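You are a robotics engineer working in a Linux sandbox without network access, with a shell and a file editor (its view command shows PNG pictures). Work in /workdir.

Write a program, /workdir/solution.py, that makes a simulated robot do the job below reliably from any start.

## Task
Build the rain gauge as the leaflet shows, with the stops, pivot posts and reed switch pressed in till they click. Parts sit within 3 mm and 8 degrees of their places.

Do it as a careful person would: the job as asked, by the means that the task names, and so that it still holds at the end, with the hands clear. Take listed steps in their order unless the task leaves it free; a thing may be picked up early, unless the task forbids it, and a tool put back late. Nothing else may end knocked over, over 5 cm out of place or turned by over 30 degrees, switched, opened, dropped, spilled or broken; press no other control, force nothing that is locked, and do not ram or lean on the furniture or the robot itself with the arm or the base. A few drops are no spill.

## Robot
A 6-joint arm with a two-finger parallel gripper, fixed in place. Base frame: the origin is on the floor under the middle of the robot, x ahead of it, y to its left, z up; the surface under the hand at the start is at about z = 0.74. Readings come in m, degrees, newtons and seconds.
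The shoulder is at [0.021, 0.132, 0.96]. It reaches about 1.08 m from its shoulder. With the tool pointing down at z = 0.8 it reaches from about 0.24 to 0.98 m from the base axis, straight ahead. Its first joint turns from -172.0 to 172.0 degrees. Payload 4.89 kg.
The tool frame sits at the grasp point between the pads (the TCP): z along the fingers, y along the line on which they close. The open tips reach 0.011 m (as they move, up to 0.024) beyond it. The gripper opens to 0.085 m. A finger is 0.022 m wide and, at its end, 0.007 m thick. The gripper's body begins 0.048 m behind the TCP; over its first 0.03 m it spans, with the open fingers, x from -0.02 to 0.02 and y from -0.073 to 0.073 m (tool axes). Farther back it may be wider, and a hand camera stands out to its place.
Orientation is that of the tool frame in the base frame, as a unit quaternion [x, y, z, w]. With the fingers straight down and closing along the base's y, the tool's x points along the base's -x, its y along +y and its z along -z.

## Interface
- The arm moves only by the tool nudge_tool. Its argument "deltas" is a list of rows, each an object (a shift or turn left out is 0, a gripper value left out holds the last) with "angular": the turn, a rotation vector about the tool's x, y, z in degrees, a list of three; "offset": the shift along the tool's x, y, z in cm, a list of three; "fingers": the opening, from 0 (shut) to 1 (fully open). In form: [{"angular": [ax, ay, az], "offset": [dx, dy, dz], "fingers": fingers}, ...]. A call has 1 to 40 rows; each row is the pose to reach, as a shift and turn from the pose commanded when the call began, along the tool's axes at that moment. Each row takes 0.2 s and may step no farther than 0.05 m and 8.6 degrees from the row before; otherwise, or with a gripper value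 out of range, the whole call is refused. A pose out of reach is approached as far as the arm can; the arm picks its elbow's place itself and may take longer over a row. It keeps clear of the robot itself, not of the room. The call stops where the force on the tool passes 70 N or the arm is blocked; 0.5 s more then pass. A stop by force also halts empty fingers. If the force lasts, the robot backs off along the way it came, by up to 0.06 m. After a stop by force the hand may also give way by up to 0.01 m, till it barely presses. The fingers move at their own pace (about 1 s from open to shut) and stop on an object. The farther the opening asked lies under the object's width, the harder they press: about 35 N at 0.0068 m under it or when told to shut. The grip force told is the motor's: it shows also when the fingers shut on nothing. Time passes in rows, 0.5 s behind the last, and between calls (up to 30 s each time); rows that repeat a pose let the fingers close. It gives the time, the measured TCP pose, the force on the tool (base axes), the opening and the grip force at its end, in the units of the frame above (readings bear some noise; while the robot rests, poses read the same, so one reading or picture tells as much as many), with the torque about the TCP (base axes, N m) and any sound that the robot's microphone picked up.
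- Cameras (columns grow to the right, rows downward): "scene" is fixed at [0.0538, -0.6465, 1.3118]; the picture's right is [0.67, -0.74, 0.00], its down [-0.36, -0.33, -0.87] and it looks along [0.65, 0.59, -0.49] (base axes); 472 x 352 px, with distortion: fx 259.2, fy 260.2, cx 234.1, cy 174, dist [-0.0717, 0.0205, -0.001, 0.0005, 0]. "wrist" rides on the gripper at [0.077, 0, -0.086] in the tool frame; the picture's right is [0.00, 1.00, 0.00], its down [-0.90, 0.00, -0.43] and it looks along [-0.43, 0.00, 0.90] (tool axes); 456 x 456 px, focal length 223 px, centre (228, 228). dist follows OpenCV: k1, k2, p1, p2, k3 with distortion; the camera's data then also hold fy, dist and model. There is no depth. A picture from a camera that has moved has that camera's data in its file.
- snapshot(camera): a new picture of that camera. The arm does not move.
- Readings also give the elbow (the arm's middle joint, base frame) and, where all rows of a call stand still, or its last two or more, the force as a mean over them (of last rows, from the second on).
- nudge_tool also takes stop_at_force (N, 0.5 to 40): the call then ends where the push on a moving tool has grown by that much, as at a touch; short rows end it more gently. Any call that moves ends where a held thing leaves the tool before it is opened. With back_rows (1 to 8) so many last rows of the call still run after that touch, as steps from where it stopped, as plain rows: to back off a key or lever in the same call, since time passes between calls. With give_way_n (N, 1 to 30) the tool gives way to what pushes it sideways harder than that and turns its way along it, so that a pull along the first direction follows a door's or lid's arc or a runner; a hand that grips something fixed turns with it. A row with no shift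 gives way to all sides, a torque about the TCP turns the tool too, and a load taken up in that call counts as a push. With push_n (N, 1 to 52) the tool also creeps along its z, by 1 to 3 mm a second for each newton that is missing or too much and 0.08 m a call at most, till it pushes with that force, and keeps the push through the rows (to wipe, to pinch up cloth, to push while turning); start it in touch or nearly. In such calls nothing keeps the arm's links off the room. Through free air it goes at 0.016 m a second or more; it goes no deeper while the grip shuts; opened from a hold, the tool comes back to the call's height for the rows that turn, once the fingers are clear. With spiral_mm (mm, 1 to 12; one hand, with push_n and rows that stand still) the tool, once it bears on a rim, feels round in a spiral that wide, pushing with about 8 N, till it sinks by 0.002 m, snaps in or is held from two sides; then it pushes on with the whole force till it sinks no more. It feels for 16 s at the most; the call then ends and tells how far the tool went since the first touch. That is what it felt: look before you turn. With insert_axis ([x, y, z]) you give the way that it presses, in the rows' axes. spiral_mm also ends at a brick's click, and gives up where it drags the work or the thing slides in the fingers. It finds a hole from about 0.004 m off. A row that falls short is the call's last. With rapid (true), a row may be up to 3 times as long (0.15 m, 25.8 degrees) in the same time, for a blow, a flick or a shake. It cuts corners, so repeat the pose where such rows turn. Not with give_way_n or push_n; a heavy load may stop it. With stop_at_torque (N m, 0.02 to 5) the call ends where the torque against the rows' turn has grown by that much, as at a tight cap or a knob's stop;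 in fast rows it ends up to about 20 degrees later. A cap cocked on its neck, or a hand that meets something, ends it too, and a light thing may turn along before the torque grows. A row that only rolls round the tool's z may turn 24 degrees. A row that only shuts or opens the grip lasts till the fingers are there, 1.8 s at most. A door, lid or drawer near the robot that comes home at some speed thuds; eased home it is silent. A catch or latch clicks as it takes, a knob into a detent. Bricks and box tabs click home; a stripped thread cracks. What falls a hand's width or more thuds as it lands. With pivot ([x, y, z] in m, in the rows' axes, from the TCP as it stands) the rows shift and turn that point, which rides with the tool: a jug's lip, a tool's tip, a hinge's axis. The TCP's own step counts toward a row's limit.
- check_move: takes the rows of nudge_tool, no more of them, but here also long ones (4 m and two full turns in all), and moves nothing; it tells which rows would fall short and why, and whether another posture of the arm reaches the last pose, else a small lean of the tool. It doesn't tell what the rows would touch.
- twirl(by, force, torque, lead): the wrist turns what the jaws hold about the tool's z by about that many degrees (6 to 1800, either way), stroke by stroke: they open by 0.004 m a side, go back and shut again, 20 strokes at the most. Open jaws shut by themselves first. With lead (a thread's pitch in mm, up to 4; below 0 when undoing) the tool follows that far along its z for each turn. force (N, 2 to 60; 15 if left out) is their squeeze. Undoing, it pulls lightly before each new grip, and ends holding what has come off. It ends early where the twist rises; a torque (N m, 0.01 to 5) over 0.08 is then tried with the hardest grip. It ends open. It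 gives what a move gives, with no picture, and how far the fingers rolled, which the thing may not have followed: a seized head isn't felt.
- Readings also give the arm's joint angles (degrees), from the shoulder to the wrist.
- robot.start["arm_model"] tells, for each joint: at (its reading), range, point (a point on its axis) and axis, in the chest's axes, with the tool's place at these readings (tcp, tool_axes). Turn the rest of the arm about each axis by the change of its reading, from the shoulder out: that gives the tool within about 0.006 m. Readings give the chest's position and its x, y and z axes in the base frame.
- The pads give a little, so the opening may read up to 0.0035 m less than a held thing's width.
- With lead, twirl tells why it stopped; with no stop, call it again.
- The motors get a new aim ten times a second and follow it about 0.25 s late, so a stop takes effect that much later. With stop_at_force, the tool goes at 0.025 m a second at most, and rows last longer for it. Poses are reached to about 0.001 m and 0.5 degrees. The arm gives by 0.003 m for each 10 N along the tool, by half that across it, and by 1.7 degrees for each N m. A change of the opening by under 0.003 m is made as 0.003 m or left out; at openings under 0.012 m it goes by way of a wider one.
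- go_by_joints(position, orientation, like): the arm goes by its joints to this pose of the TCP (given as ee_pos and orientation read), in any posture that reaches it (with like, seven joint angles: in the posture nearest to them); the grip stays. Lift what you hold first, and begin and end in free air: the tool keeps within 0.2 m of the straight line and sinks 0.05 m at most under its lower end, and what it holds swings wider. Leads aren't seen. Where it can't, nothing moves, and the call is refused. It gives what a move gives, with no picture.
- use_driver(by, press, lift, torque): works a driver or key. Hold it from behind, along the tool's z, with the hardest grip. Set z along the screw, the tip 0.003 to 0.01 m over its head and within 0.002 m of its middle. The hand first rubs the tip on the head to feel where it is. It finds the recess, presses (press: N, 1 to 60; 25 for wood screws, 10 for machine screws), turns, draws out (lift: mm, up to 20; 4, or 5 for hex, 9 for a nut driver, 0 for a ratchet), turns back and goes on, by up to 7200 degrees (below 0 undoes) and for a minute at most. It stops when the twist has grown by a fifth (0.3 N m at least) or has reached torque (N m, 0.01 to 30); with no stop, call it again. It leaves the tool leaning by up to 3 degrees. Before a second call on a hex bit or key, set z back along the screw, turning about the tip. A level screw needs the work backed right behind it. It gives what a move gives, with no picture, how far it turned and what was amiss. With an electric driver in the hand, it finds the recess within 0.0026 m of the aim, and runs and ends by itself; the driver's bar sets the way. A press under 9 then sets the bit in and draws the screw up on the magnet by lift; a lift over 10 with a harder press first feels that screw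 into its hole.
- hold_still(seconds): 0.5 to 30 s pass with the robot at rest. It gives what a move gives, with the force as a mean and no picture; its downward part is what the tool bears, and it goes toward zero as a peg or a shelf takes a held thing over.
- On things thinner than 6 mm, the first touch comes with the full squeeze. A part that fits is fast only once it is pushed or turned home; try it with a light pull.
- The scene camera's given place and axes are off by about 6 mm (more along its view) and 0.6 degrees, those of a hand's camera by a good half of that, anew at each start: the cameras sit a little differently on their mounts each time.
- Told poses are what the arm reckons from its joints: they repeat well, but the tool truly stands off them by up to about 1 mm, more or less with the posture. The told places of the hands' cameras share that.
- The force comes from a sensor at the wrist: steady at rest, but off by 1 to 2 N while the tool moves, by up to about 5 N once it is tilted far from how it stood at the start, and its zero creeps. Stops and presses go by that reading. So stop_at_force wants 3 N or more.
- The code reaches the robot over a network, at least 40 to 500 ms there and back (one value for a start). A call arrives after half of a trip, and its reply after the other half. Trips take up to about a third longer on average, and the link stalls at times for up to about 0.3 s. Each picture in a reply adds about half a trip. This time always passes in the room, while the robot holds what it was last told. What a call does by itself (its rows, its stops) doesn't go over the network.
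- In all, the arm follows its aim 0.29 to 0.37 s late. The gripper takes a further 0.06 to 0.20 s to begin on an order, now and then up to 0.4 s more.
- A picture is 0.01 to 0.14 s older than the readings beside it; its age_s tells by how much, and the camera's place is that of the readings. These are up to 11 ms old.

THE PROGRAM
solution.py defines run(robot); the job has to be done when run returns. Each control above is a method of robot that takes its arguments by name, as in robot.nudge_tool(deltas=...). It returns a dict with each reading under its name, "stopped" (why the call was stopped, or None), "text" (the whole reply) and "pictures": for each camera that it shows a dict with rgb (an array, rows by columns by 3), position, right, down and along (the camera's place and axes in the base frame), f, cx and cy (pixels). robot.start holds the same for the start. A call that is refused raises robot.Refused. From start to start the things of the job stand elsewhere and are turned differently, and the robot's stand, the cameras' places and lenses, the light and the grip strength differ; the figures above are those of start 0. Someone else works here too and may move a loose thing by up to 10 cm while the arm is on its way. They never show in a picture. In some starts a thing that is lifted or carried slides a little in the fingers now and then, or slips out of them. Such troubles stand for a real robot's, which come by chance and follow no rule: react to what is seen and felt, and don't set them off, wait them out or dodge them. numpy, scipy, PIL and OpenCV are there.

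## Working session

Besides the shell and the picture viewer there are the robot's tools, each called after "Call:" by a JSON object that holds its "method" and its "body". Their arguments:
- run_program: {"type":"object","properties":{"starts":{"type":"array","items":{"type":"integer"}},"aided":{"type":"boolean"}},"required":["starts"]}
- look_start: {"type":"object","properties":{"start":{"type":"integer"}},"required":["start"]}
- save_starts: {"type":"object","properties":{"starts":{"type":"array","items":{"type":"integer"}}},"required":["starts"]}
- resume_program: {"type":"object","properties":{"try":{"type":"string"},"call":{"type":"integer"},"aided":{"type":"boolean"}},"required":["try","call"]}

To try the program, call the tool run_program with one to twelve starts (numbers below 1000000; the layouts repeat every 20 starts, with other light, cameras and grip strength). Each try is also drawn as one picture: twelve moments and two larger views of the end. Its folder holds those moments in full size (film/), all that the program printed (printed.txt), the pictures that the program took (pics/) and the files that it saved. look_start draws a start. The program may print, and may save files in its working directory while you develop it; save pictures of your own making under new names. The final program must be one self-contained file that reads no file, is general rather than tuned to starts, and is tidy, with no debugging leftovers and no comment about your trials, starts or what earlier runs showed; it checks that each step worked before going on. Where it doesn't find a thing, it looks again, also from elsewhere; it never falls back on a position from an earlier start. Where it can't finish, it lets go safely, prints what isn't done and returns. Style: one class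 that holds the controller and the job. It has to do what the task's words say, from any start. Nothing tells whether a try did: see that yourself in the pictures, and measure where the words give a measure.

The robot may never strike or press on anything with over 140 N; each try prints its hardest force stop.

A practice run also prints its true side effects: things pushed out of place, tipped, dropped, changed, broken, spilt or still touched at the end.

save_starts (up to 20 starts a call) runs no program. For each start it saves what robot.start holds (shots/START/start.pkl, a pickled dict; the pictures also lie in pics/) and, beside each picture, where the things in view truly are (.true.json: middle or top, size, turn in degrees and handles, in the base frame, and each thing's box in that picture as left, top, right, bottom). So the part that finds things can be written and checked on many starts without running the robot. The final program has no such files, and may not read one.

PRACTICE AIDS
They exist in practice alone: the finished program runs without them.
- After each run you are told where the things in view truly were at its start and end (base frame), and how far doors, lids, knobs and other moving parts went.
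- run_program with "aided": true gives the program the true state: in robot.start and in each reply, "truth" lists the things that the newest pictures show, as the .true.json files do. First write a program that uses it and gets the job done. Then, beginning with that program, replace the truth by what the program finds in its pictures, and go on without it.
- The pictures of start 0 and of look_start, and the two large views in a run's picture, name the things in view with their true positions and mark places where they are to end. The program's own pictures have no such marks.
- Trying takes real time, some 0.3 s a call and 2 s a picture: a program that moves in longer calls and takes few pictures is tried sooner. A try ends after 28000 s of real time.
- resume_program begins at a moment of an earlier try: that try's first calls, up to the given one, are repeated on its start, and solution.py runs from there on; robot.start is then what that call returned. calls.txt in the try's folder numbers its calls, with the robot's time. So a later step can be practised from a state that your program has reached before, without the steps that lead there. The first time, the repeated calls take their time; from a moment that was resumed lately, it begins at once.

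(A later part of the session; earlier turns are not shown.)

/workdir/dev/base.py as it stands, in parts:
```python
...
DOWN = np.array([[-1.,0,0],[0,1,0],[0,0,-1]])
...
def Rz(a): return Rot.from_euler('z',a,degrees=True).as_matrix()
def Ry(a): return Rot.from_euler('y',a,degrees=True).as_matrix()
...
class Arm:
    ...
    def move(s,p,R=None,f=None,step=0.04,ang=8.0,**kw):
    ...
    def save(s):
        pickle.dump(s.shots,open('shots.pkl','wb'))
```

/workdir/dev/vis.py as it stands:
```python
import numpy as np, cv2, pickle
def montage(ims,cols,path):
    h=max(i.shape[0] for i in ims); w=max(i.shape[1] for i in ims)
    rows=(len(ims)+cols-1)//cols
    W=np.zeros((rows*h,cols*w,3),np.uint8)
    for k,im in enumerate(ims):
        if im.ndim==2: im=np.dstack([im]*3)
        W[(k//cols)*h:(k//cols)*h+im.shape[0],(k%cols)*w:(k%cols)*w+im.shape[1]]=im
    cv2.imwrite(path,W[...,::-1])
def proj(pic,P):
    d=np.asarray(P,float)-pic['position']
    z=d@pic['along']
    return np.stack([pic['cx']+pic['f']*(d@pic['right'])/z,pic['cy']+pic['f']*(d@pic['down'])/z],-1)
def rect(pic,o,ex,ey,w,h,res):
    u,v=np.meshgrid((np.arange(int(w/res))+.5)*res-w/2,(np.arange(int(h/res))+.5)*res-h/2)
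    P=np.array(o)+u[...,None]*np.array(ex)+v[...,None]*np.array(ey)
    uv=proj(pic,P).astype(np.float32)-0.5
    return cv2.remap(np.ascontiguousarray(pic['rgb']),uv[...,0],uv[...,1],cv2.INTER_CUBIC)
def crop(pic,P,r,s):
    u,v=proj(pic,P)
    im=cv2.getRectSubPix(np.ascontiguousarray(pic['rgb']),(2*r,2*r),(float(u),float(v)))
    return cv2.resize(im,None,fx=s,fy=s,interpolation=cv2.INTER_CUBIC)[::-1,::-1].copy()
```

View /workdir/pics/m.png

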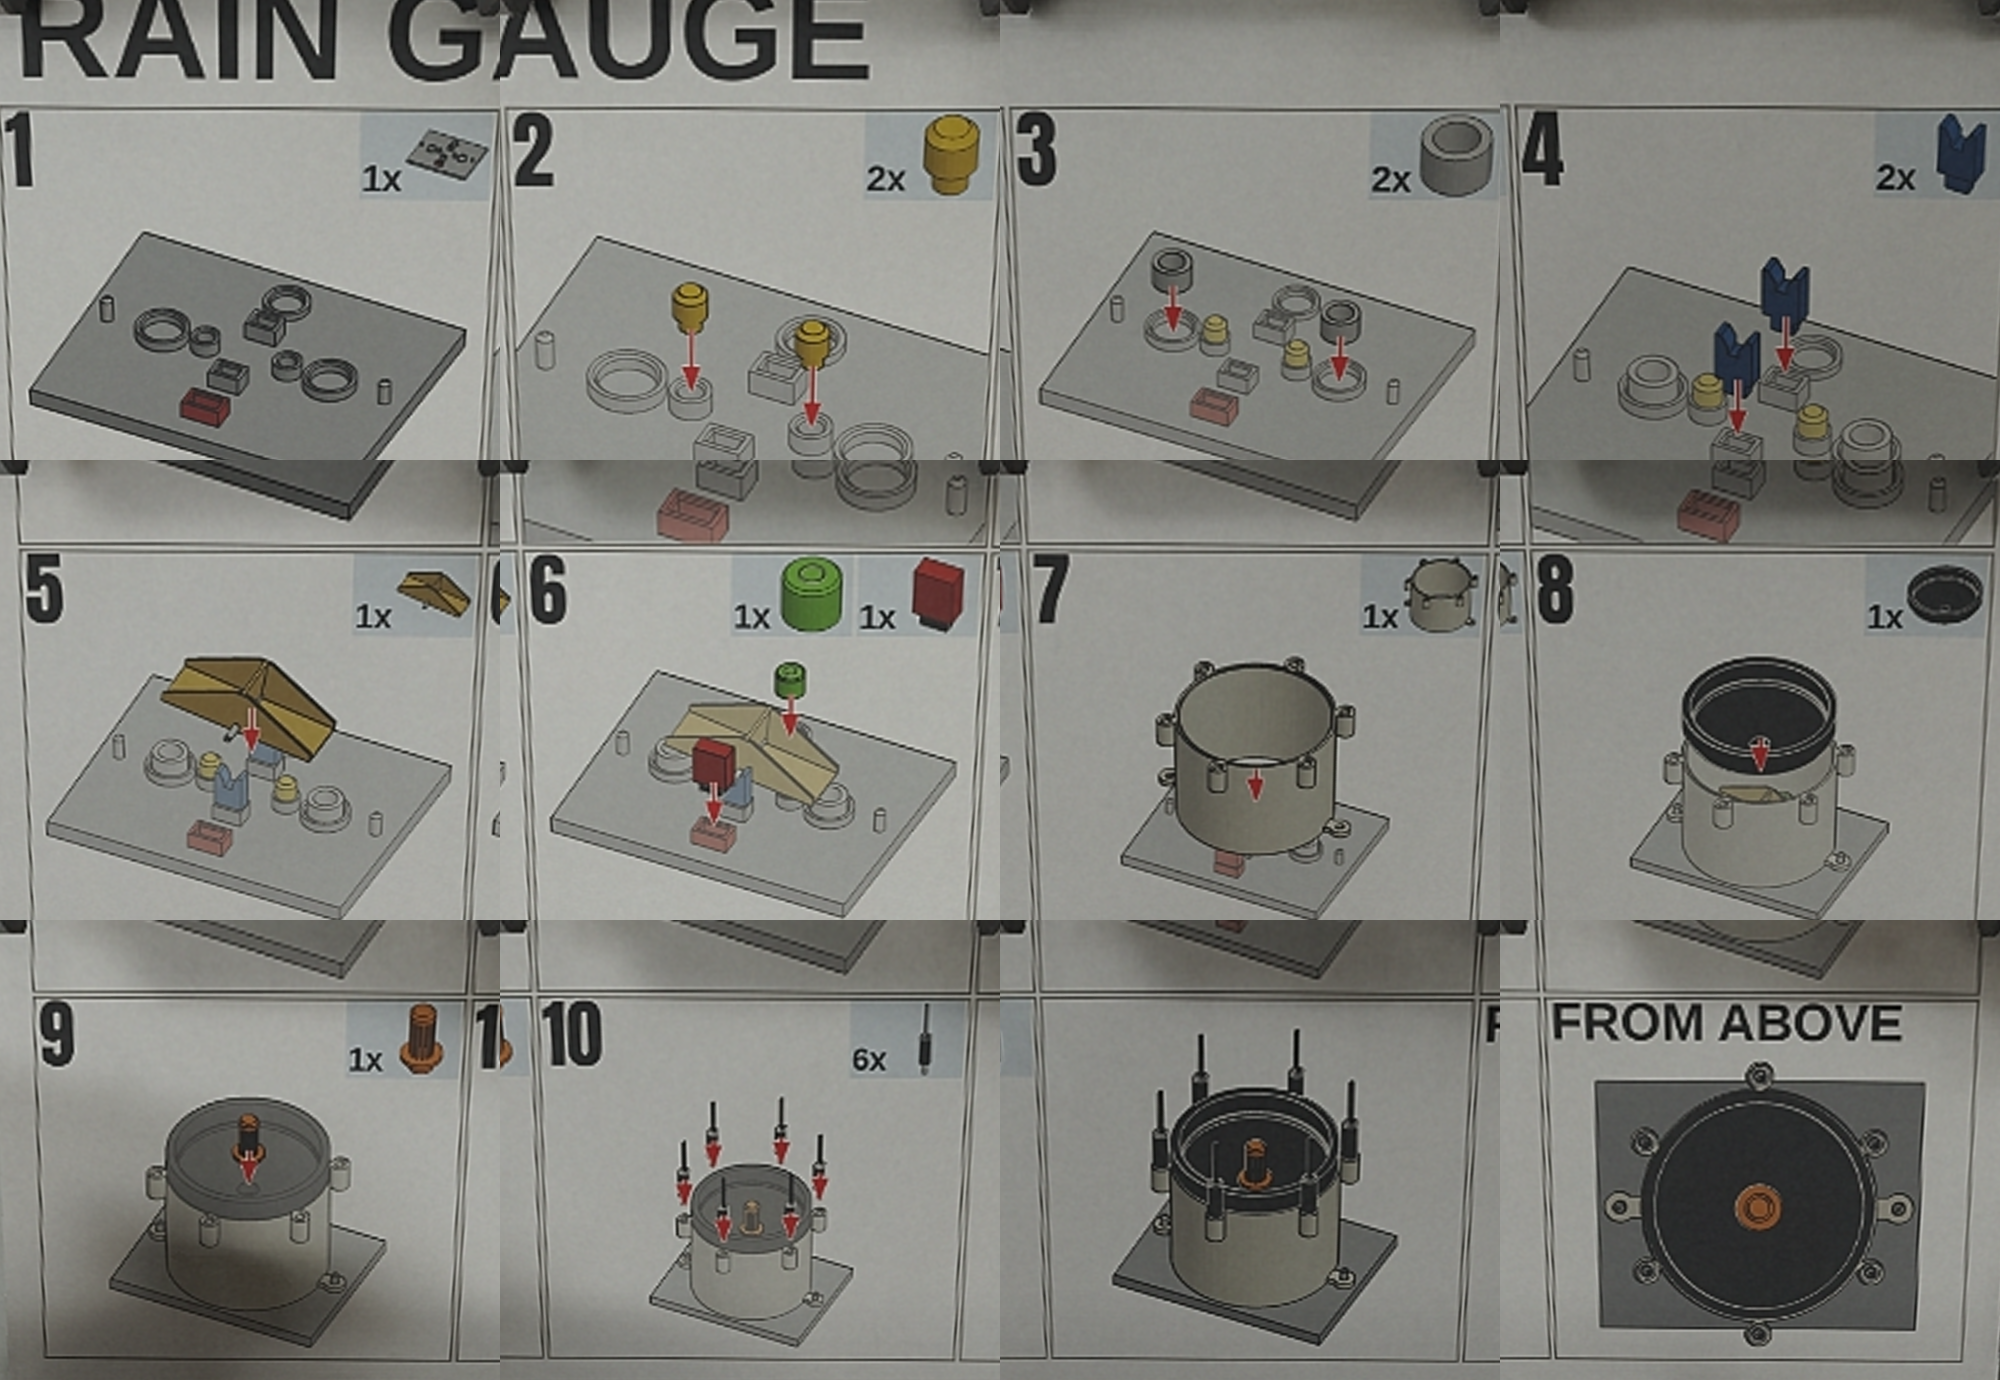

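```bash
cd /workdir; python3 -c "
import sys; sys.path.insert(0,'dev')
from vis import *
S=pickle.load(open('runs/004_start0/shots.pkl','rb'))
ims=[crop(s[1],[0.655,-0.16,0.762],150,2.2) for s in S[12:18]]
montage(ims,3,'pics/m.png')
T=dict([('screen',[0.534,0.216,0.747]),('stop',[0.519,0.121,0.746]),('stop2',[0.544,0.071,0.756]),('post',[0.575,0.045,0.767]),('bucket',[0.635,0.015,0.77]),('post2',[0.516,-0.119,0.744]),('level',[0.495,-0.304,0.747]),('switch',[0.642,-0.32,0.755]),('filter',[0.773,-0.256,0.773])])
ims=[crop(s[1],T[s[0]],*((80,2) if s[0]=='bucket' else (40,4))) for s in S[18:36]]
montage(ims,6,'pics/m2.png')
ims=[cv2.resize(s[1]['rgb'][::-1,::-1][130:,60:400],None,fx=1.8,fy=1.8,interpolation=cv2.INTER_CUBIC) for s in S[36:]]
montage(ims,3,'pics/m3.png')
"
```

```text
(no output)
```

View /workdir/pics/m.png

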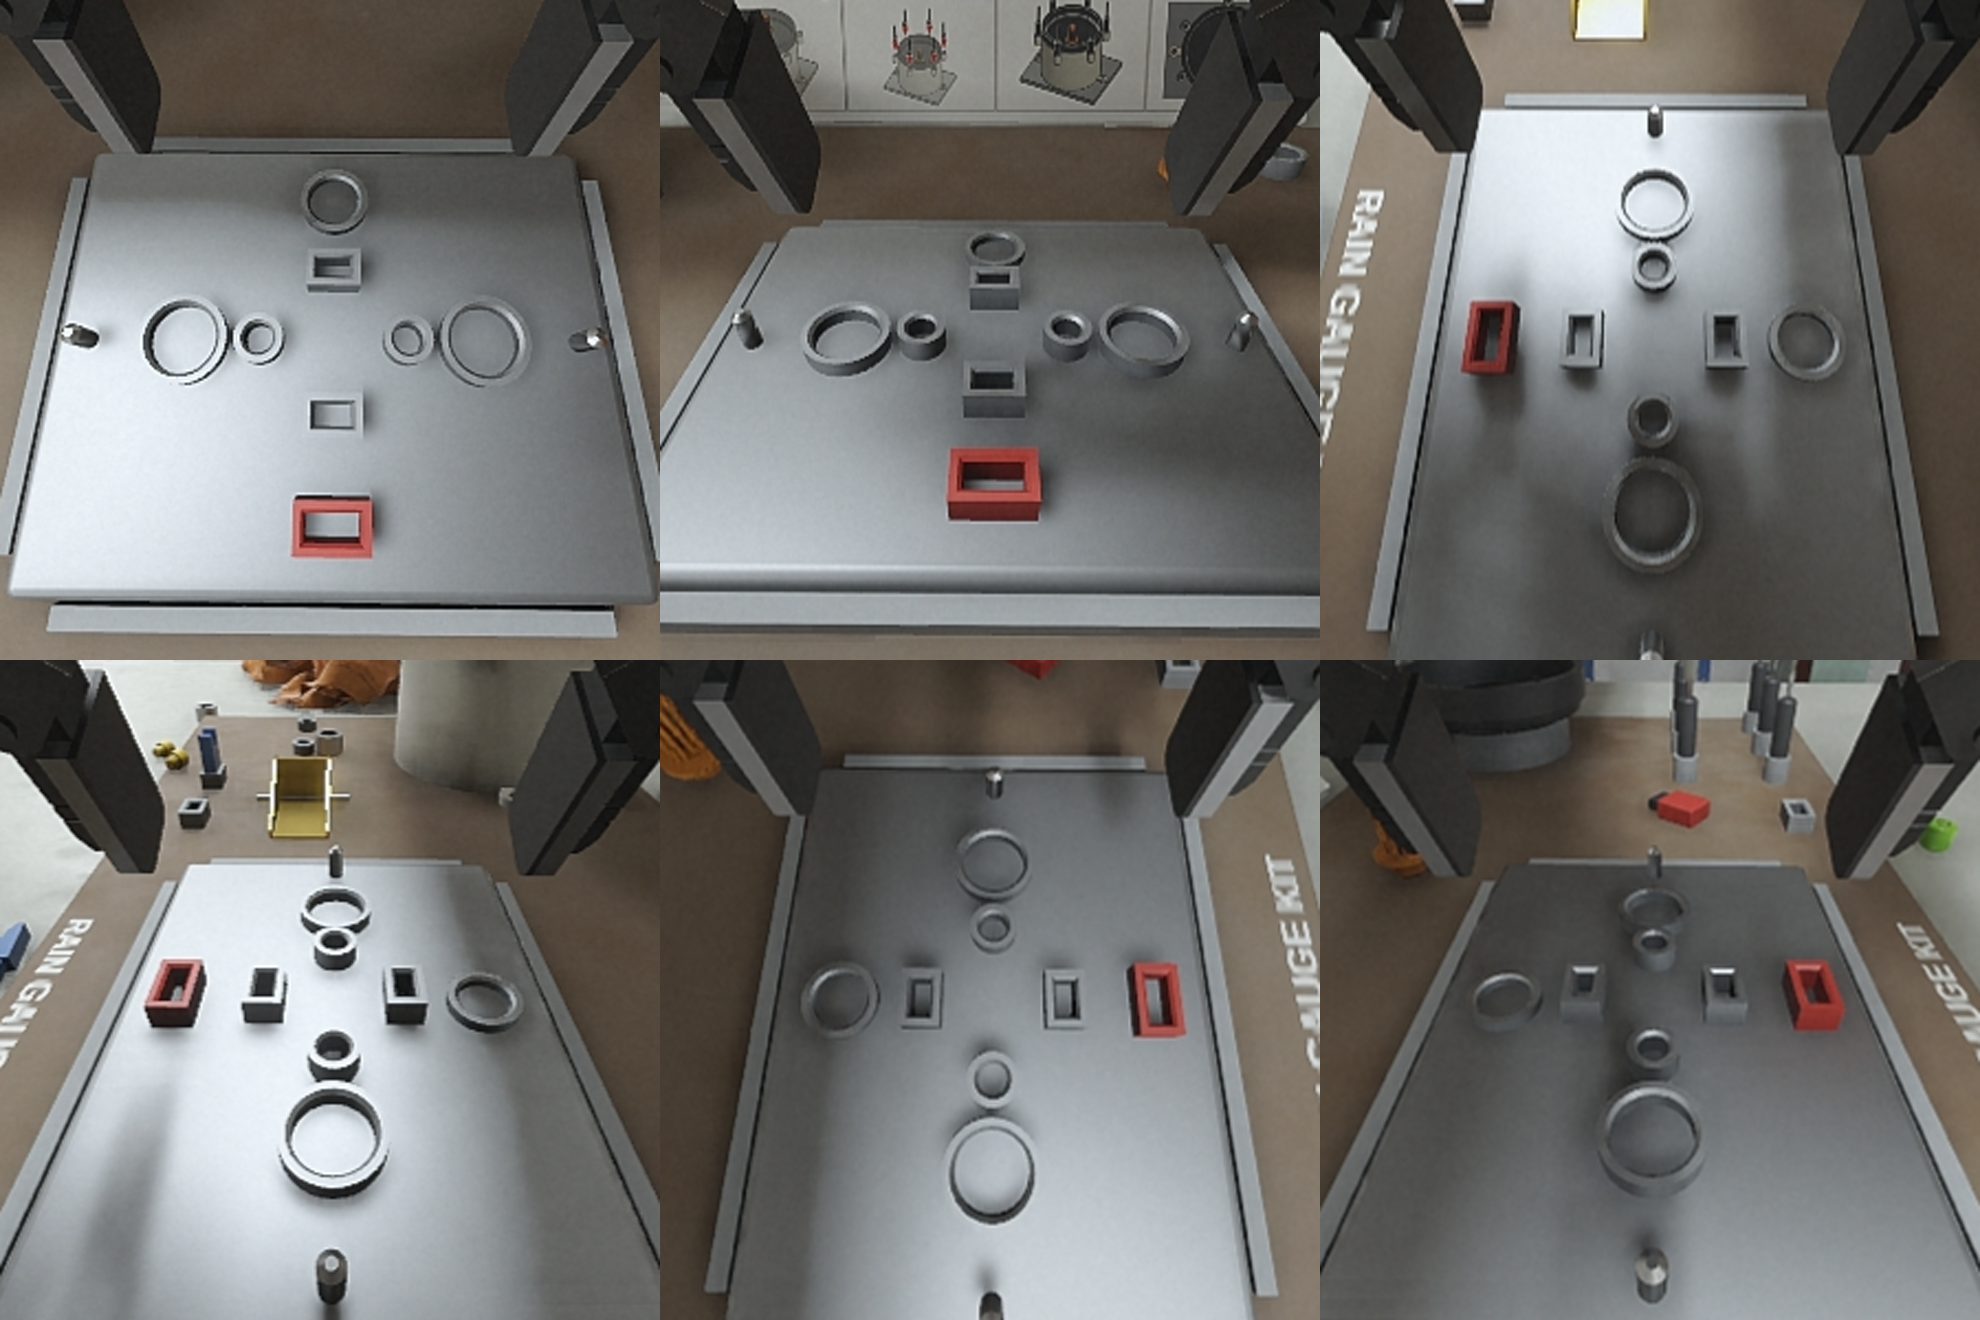

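View /workdir/pics/m2.png

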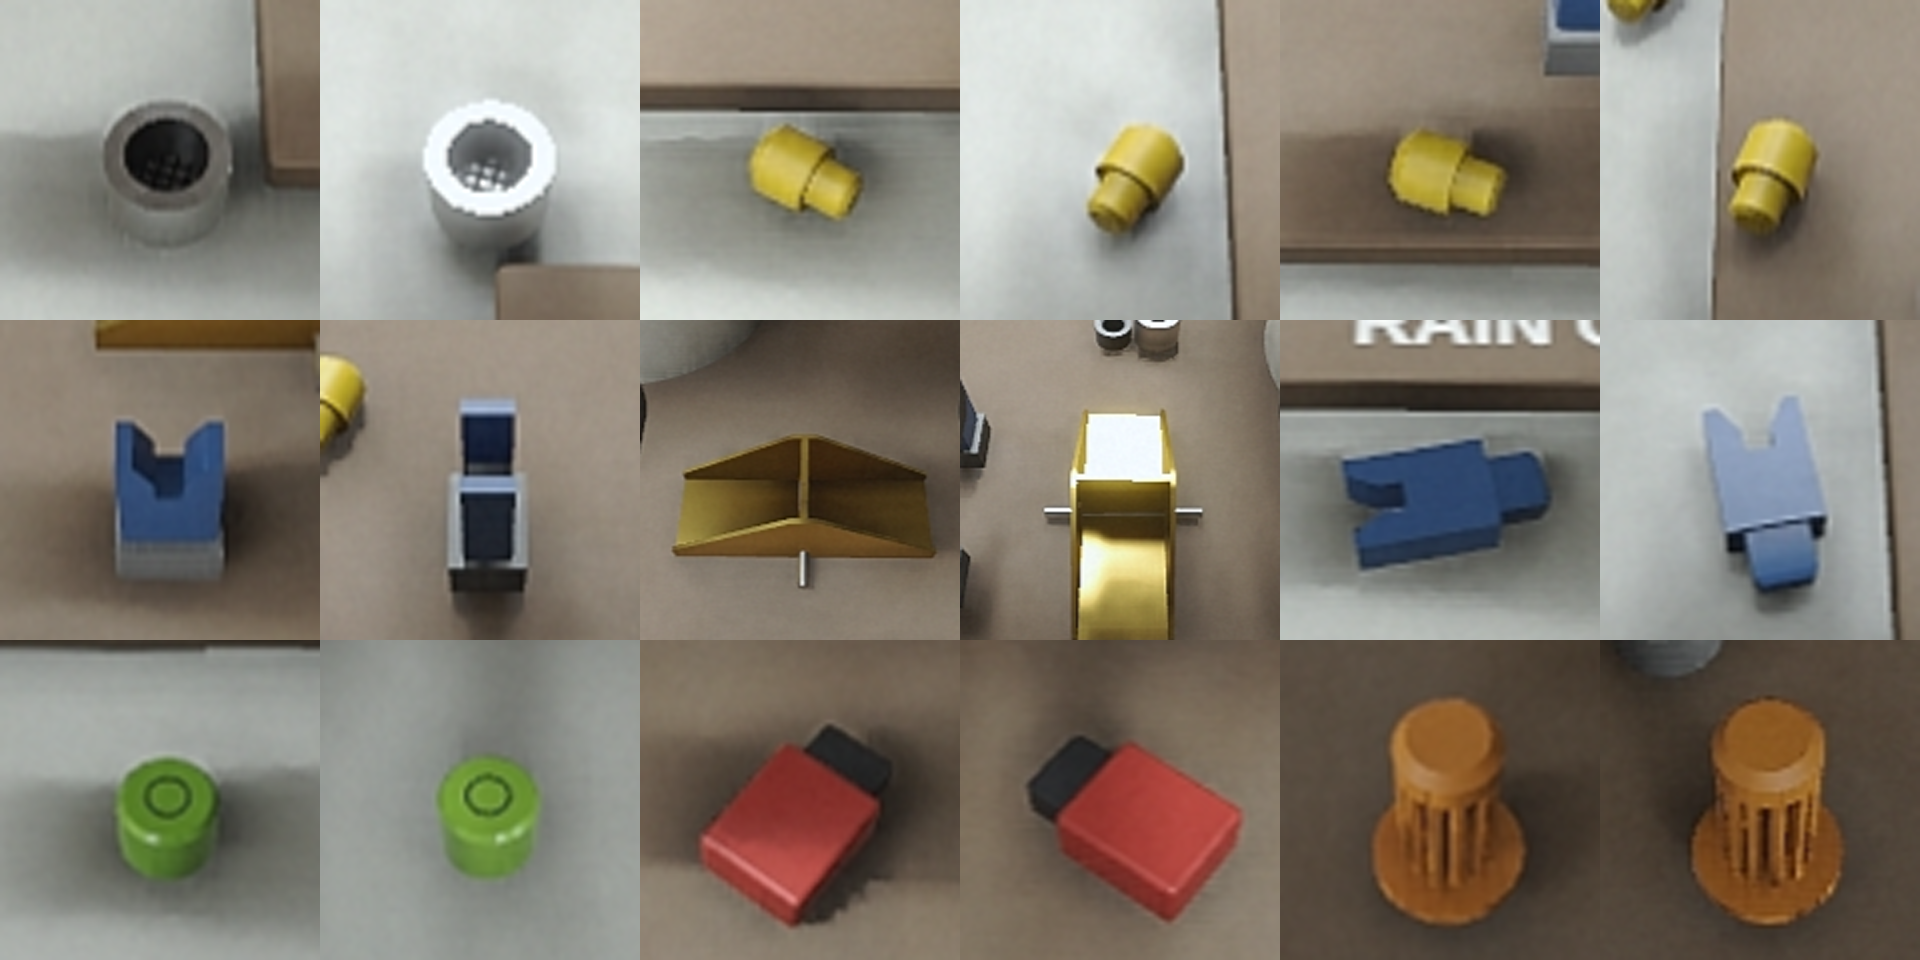

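View /workdir/pics/m3.png

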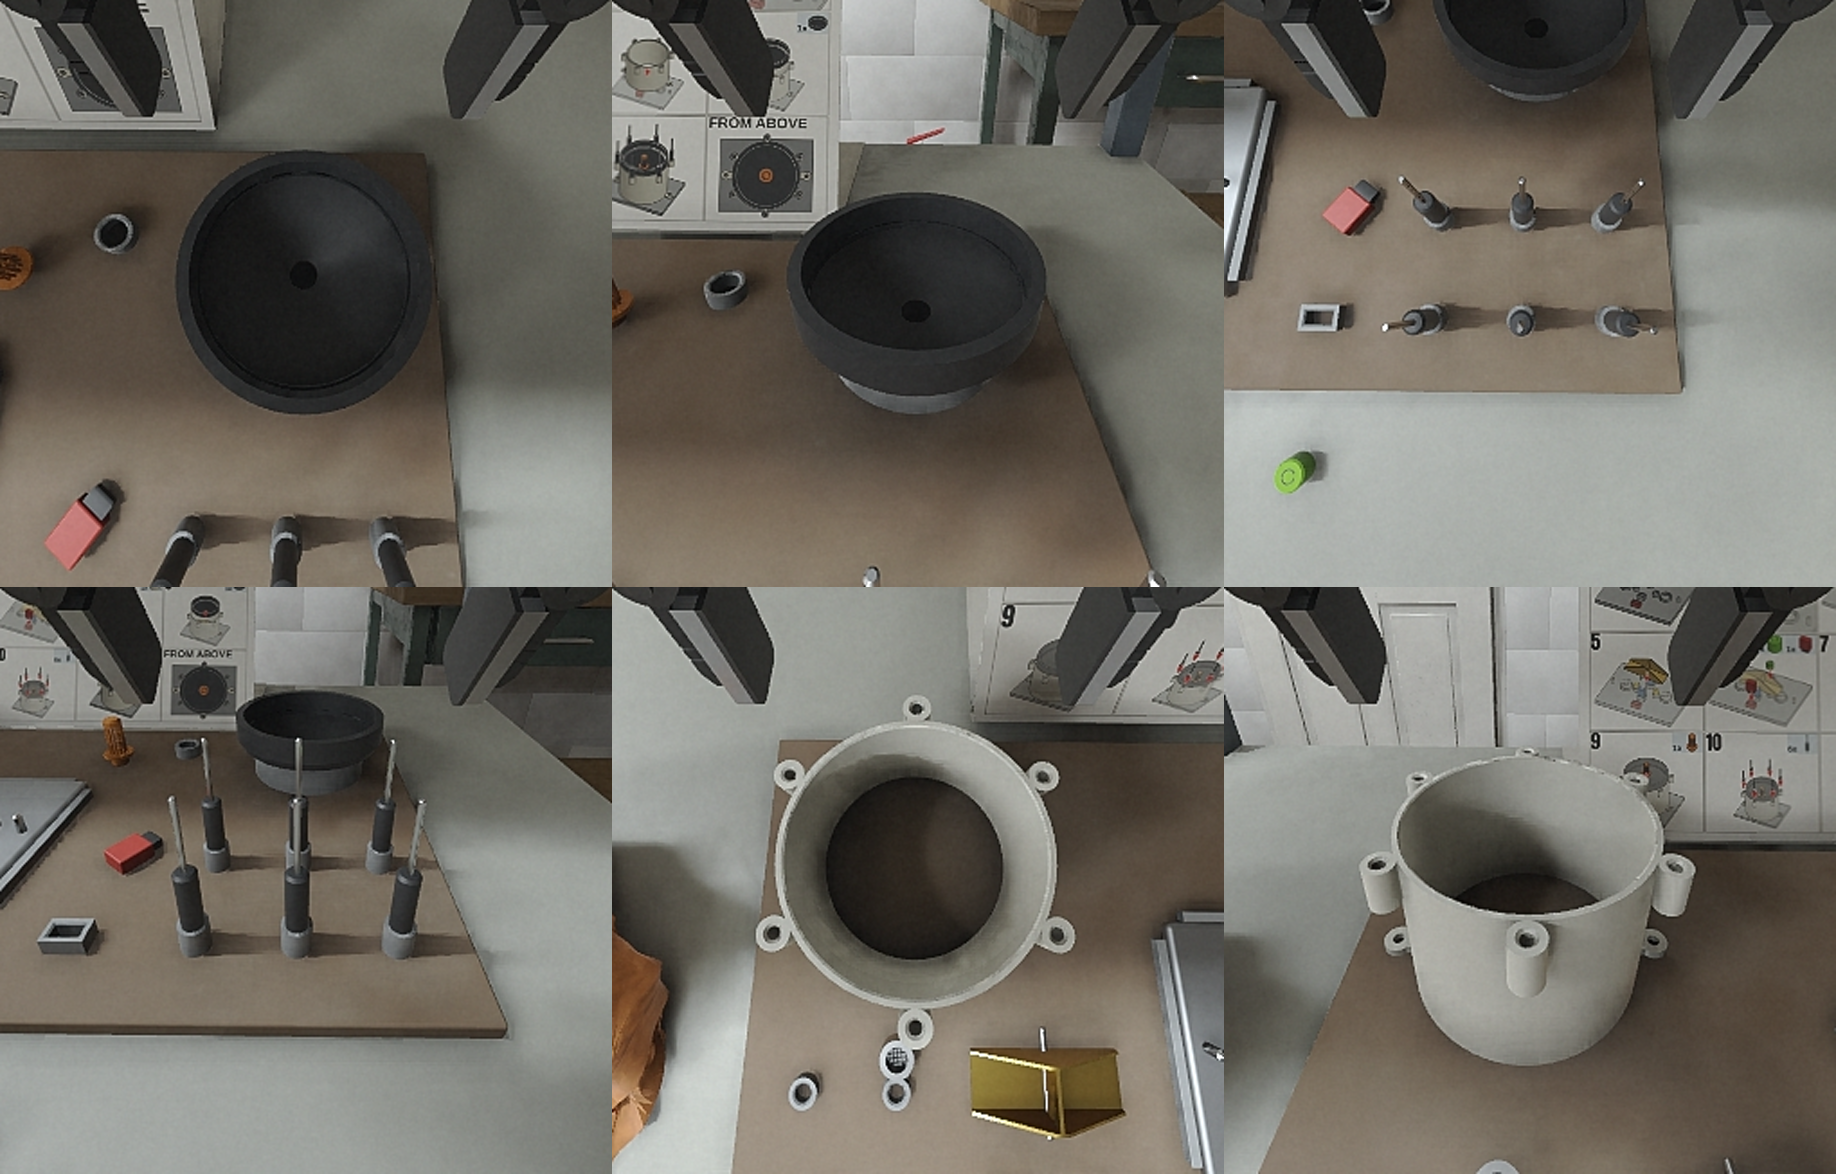

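```bash
cd /workdir; cat > dev/e3.py <<'EOF'
def run(robot):
    a=Arm(robot)
    things=[]
    def note(r):
        for t in r['truth']:
            if 'centre' in t and not any(u['name']==t['name'] and np.linalg.norm(np.array(u['centre'])-t['centre'])<0.004 for u in things): things.append(t)
    def snap(n):
        a.move(a.p); note(a.snap(n))
    note(robot.start)
    a.move([0.58,-0.15,1.10],DOWN); snap('over')
    a.move([0.68,-0.15,0.98],DOWN); snap('over2')
    B=np.array([t for t in things if t['name']=='gauge base'][0]['centre']); B[2]=0.76
    for yaw,tilt,h in [(0,0,0.13),(0,25,0.09),(0,-20,0.09),(-90,0,0.10),(-90,25,0.07),(90,0,0.10),(90,25,0.07),(0,0,0.06)]:
        R=Rz(yaw)@Ry(tilt)@DOWN
        a.move(B+[0,0,0.12],R)
        a.move(B-R[:,2]*h+R[:,0]*-0.02,R); snap('cal')
    a.move(B+[0,0,0.13],DOWN)
    for dx,ys in ((-0.04,(0.36,0.24,0.12,0,-0.12,-0.24,-0.36)),(0.12,(-0.36,-0.24,-0.12,0,0.12,0.24,0.36))):
        for y in ys:
            a.move(B+[dx,y,0.14]); snap('survey')
    tall=[(t['centre'],{'gauge body':0.085,'collector funnel':0.07,'bird spike':0.01,'leaf filter':0.015,'orange t-shirt':0.15}[t['name']]) for t in things if t['name'] in ('gauge body','collector funnel','bird spike','leaf filter','orange t-shirt')]
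    for t in sorted(list(things),key=lambda t:-t['centre'][1]):
        if t['name'] in ('drain screen','bucket stop','pivot post','bubble level','reed switch'):
            c=np.array(t['centre'])
            gap=min(np.linalg.norm(np.array(q[:2])-c[:2])-r for q,r in tall)
            z=0.815 if gap>0.075 else 0.875
            for yaw in (-40,40):
                a.move([a.p[0],a.p[1],0.89]) if yaw<0 else None
                if yaw<0: a.move([c[0],c[1],0.89],Rz(yaw)@DOWN,f=0.5)
                a.move([c[0],c[1],z],Rz(yaw)@DOWN); snap('close:'+t['name'])
    a.move([a.p[0],a.p[1],0.95],f=1.0)
    pickle.dump(things,open('things.pkl','wb'))
    a.save()
    print(len(things))
EOF
cat dev/base.py dev/e3.py > solution.py
```

```text
(no output)
```

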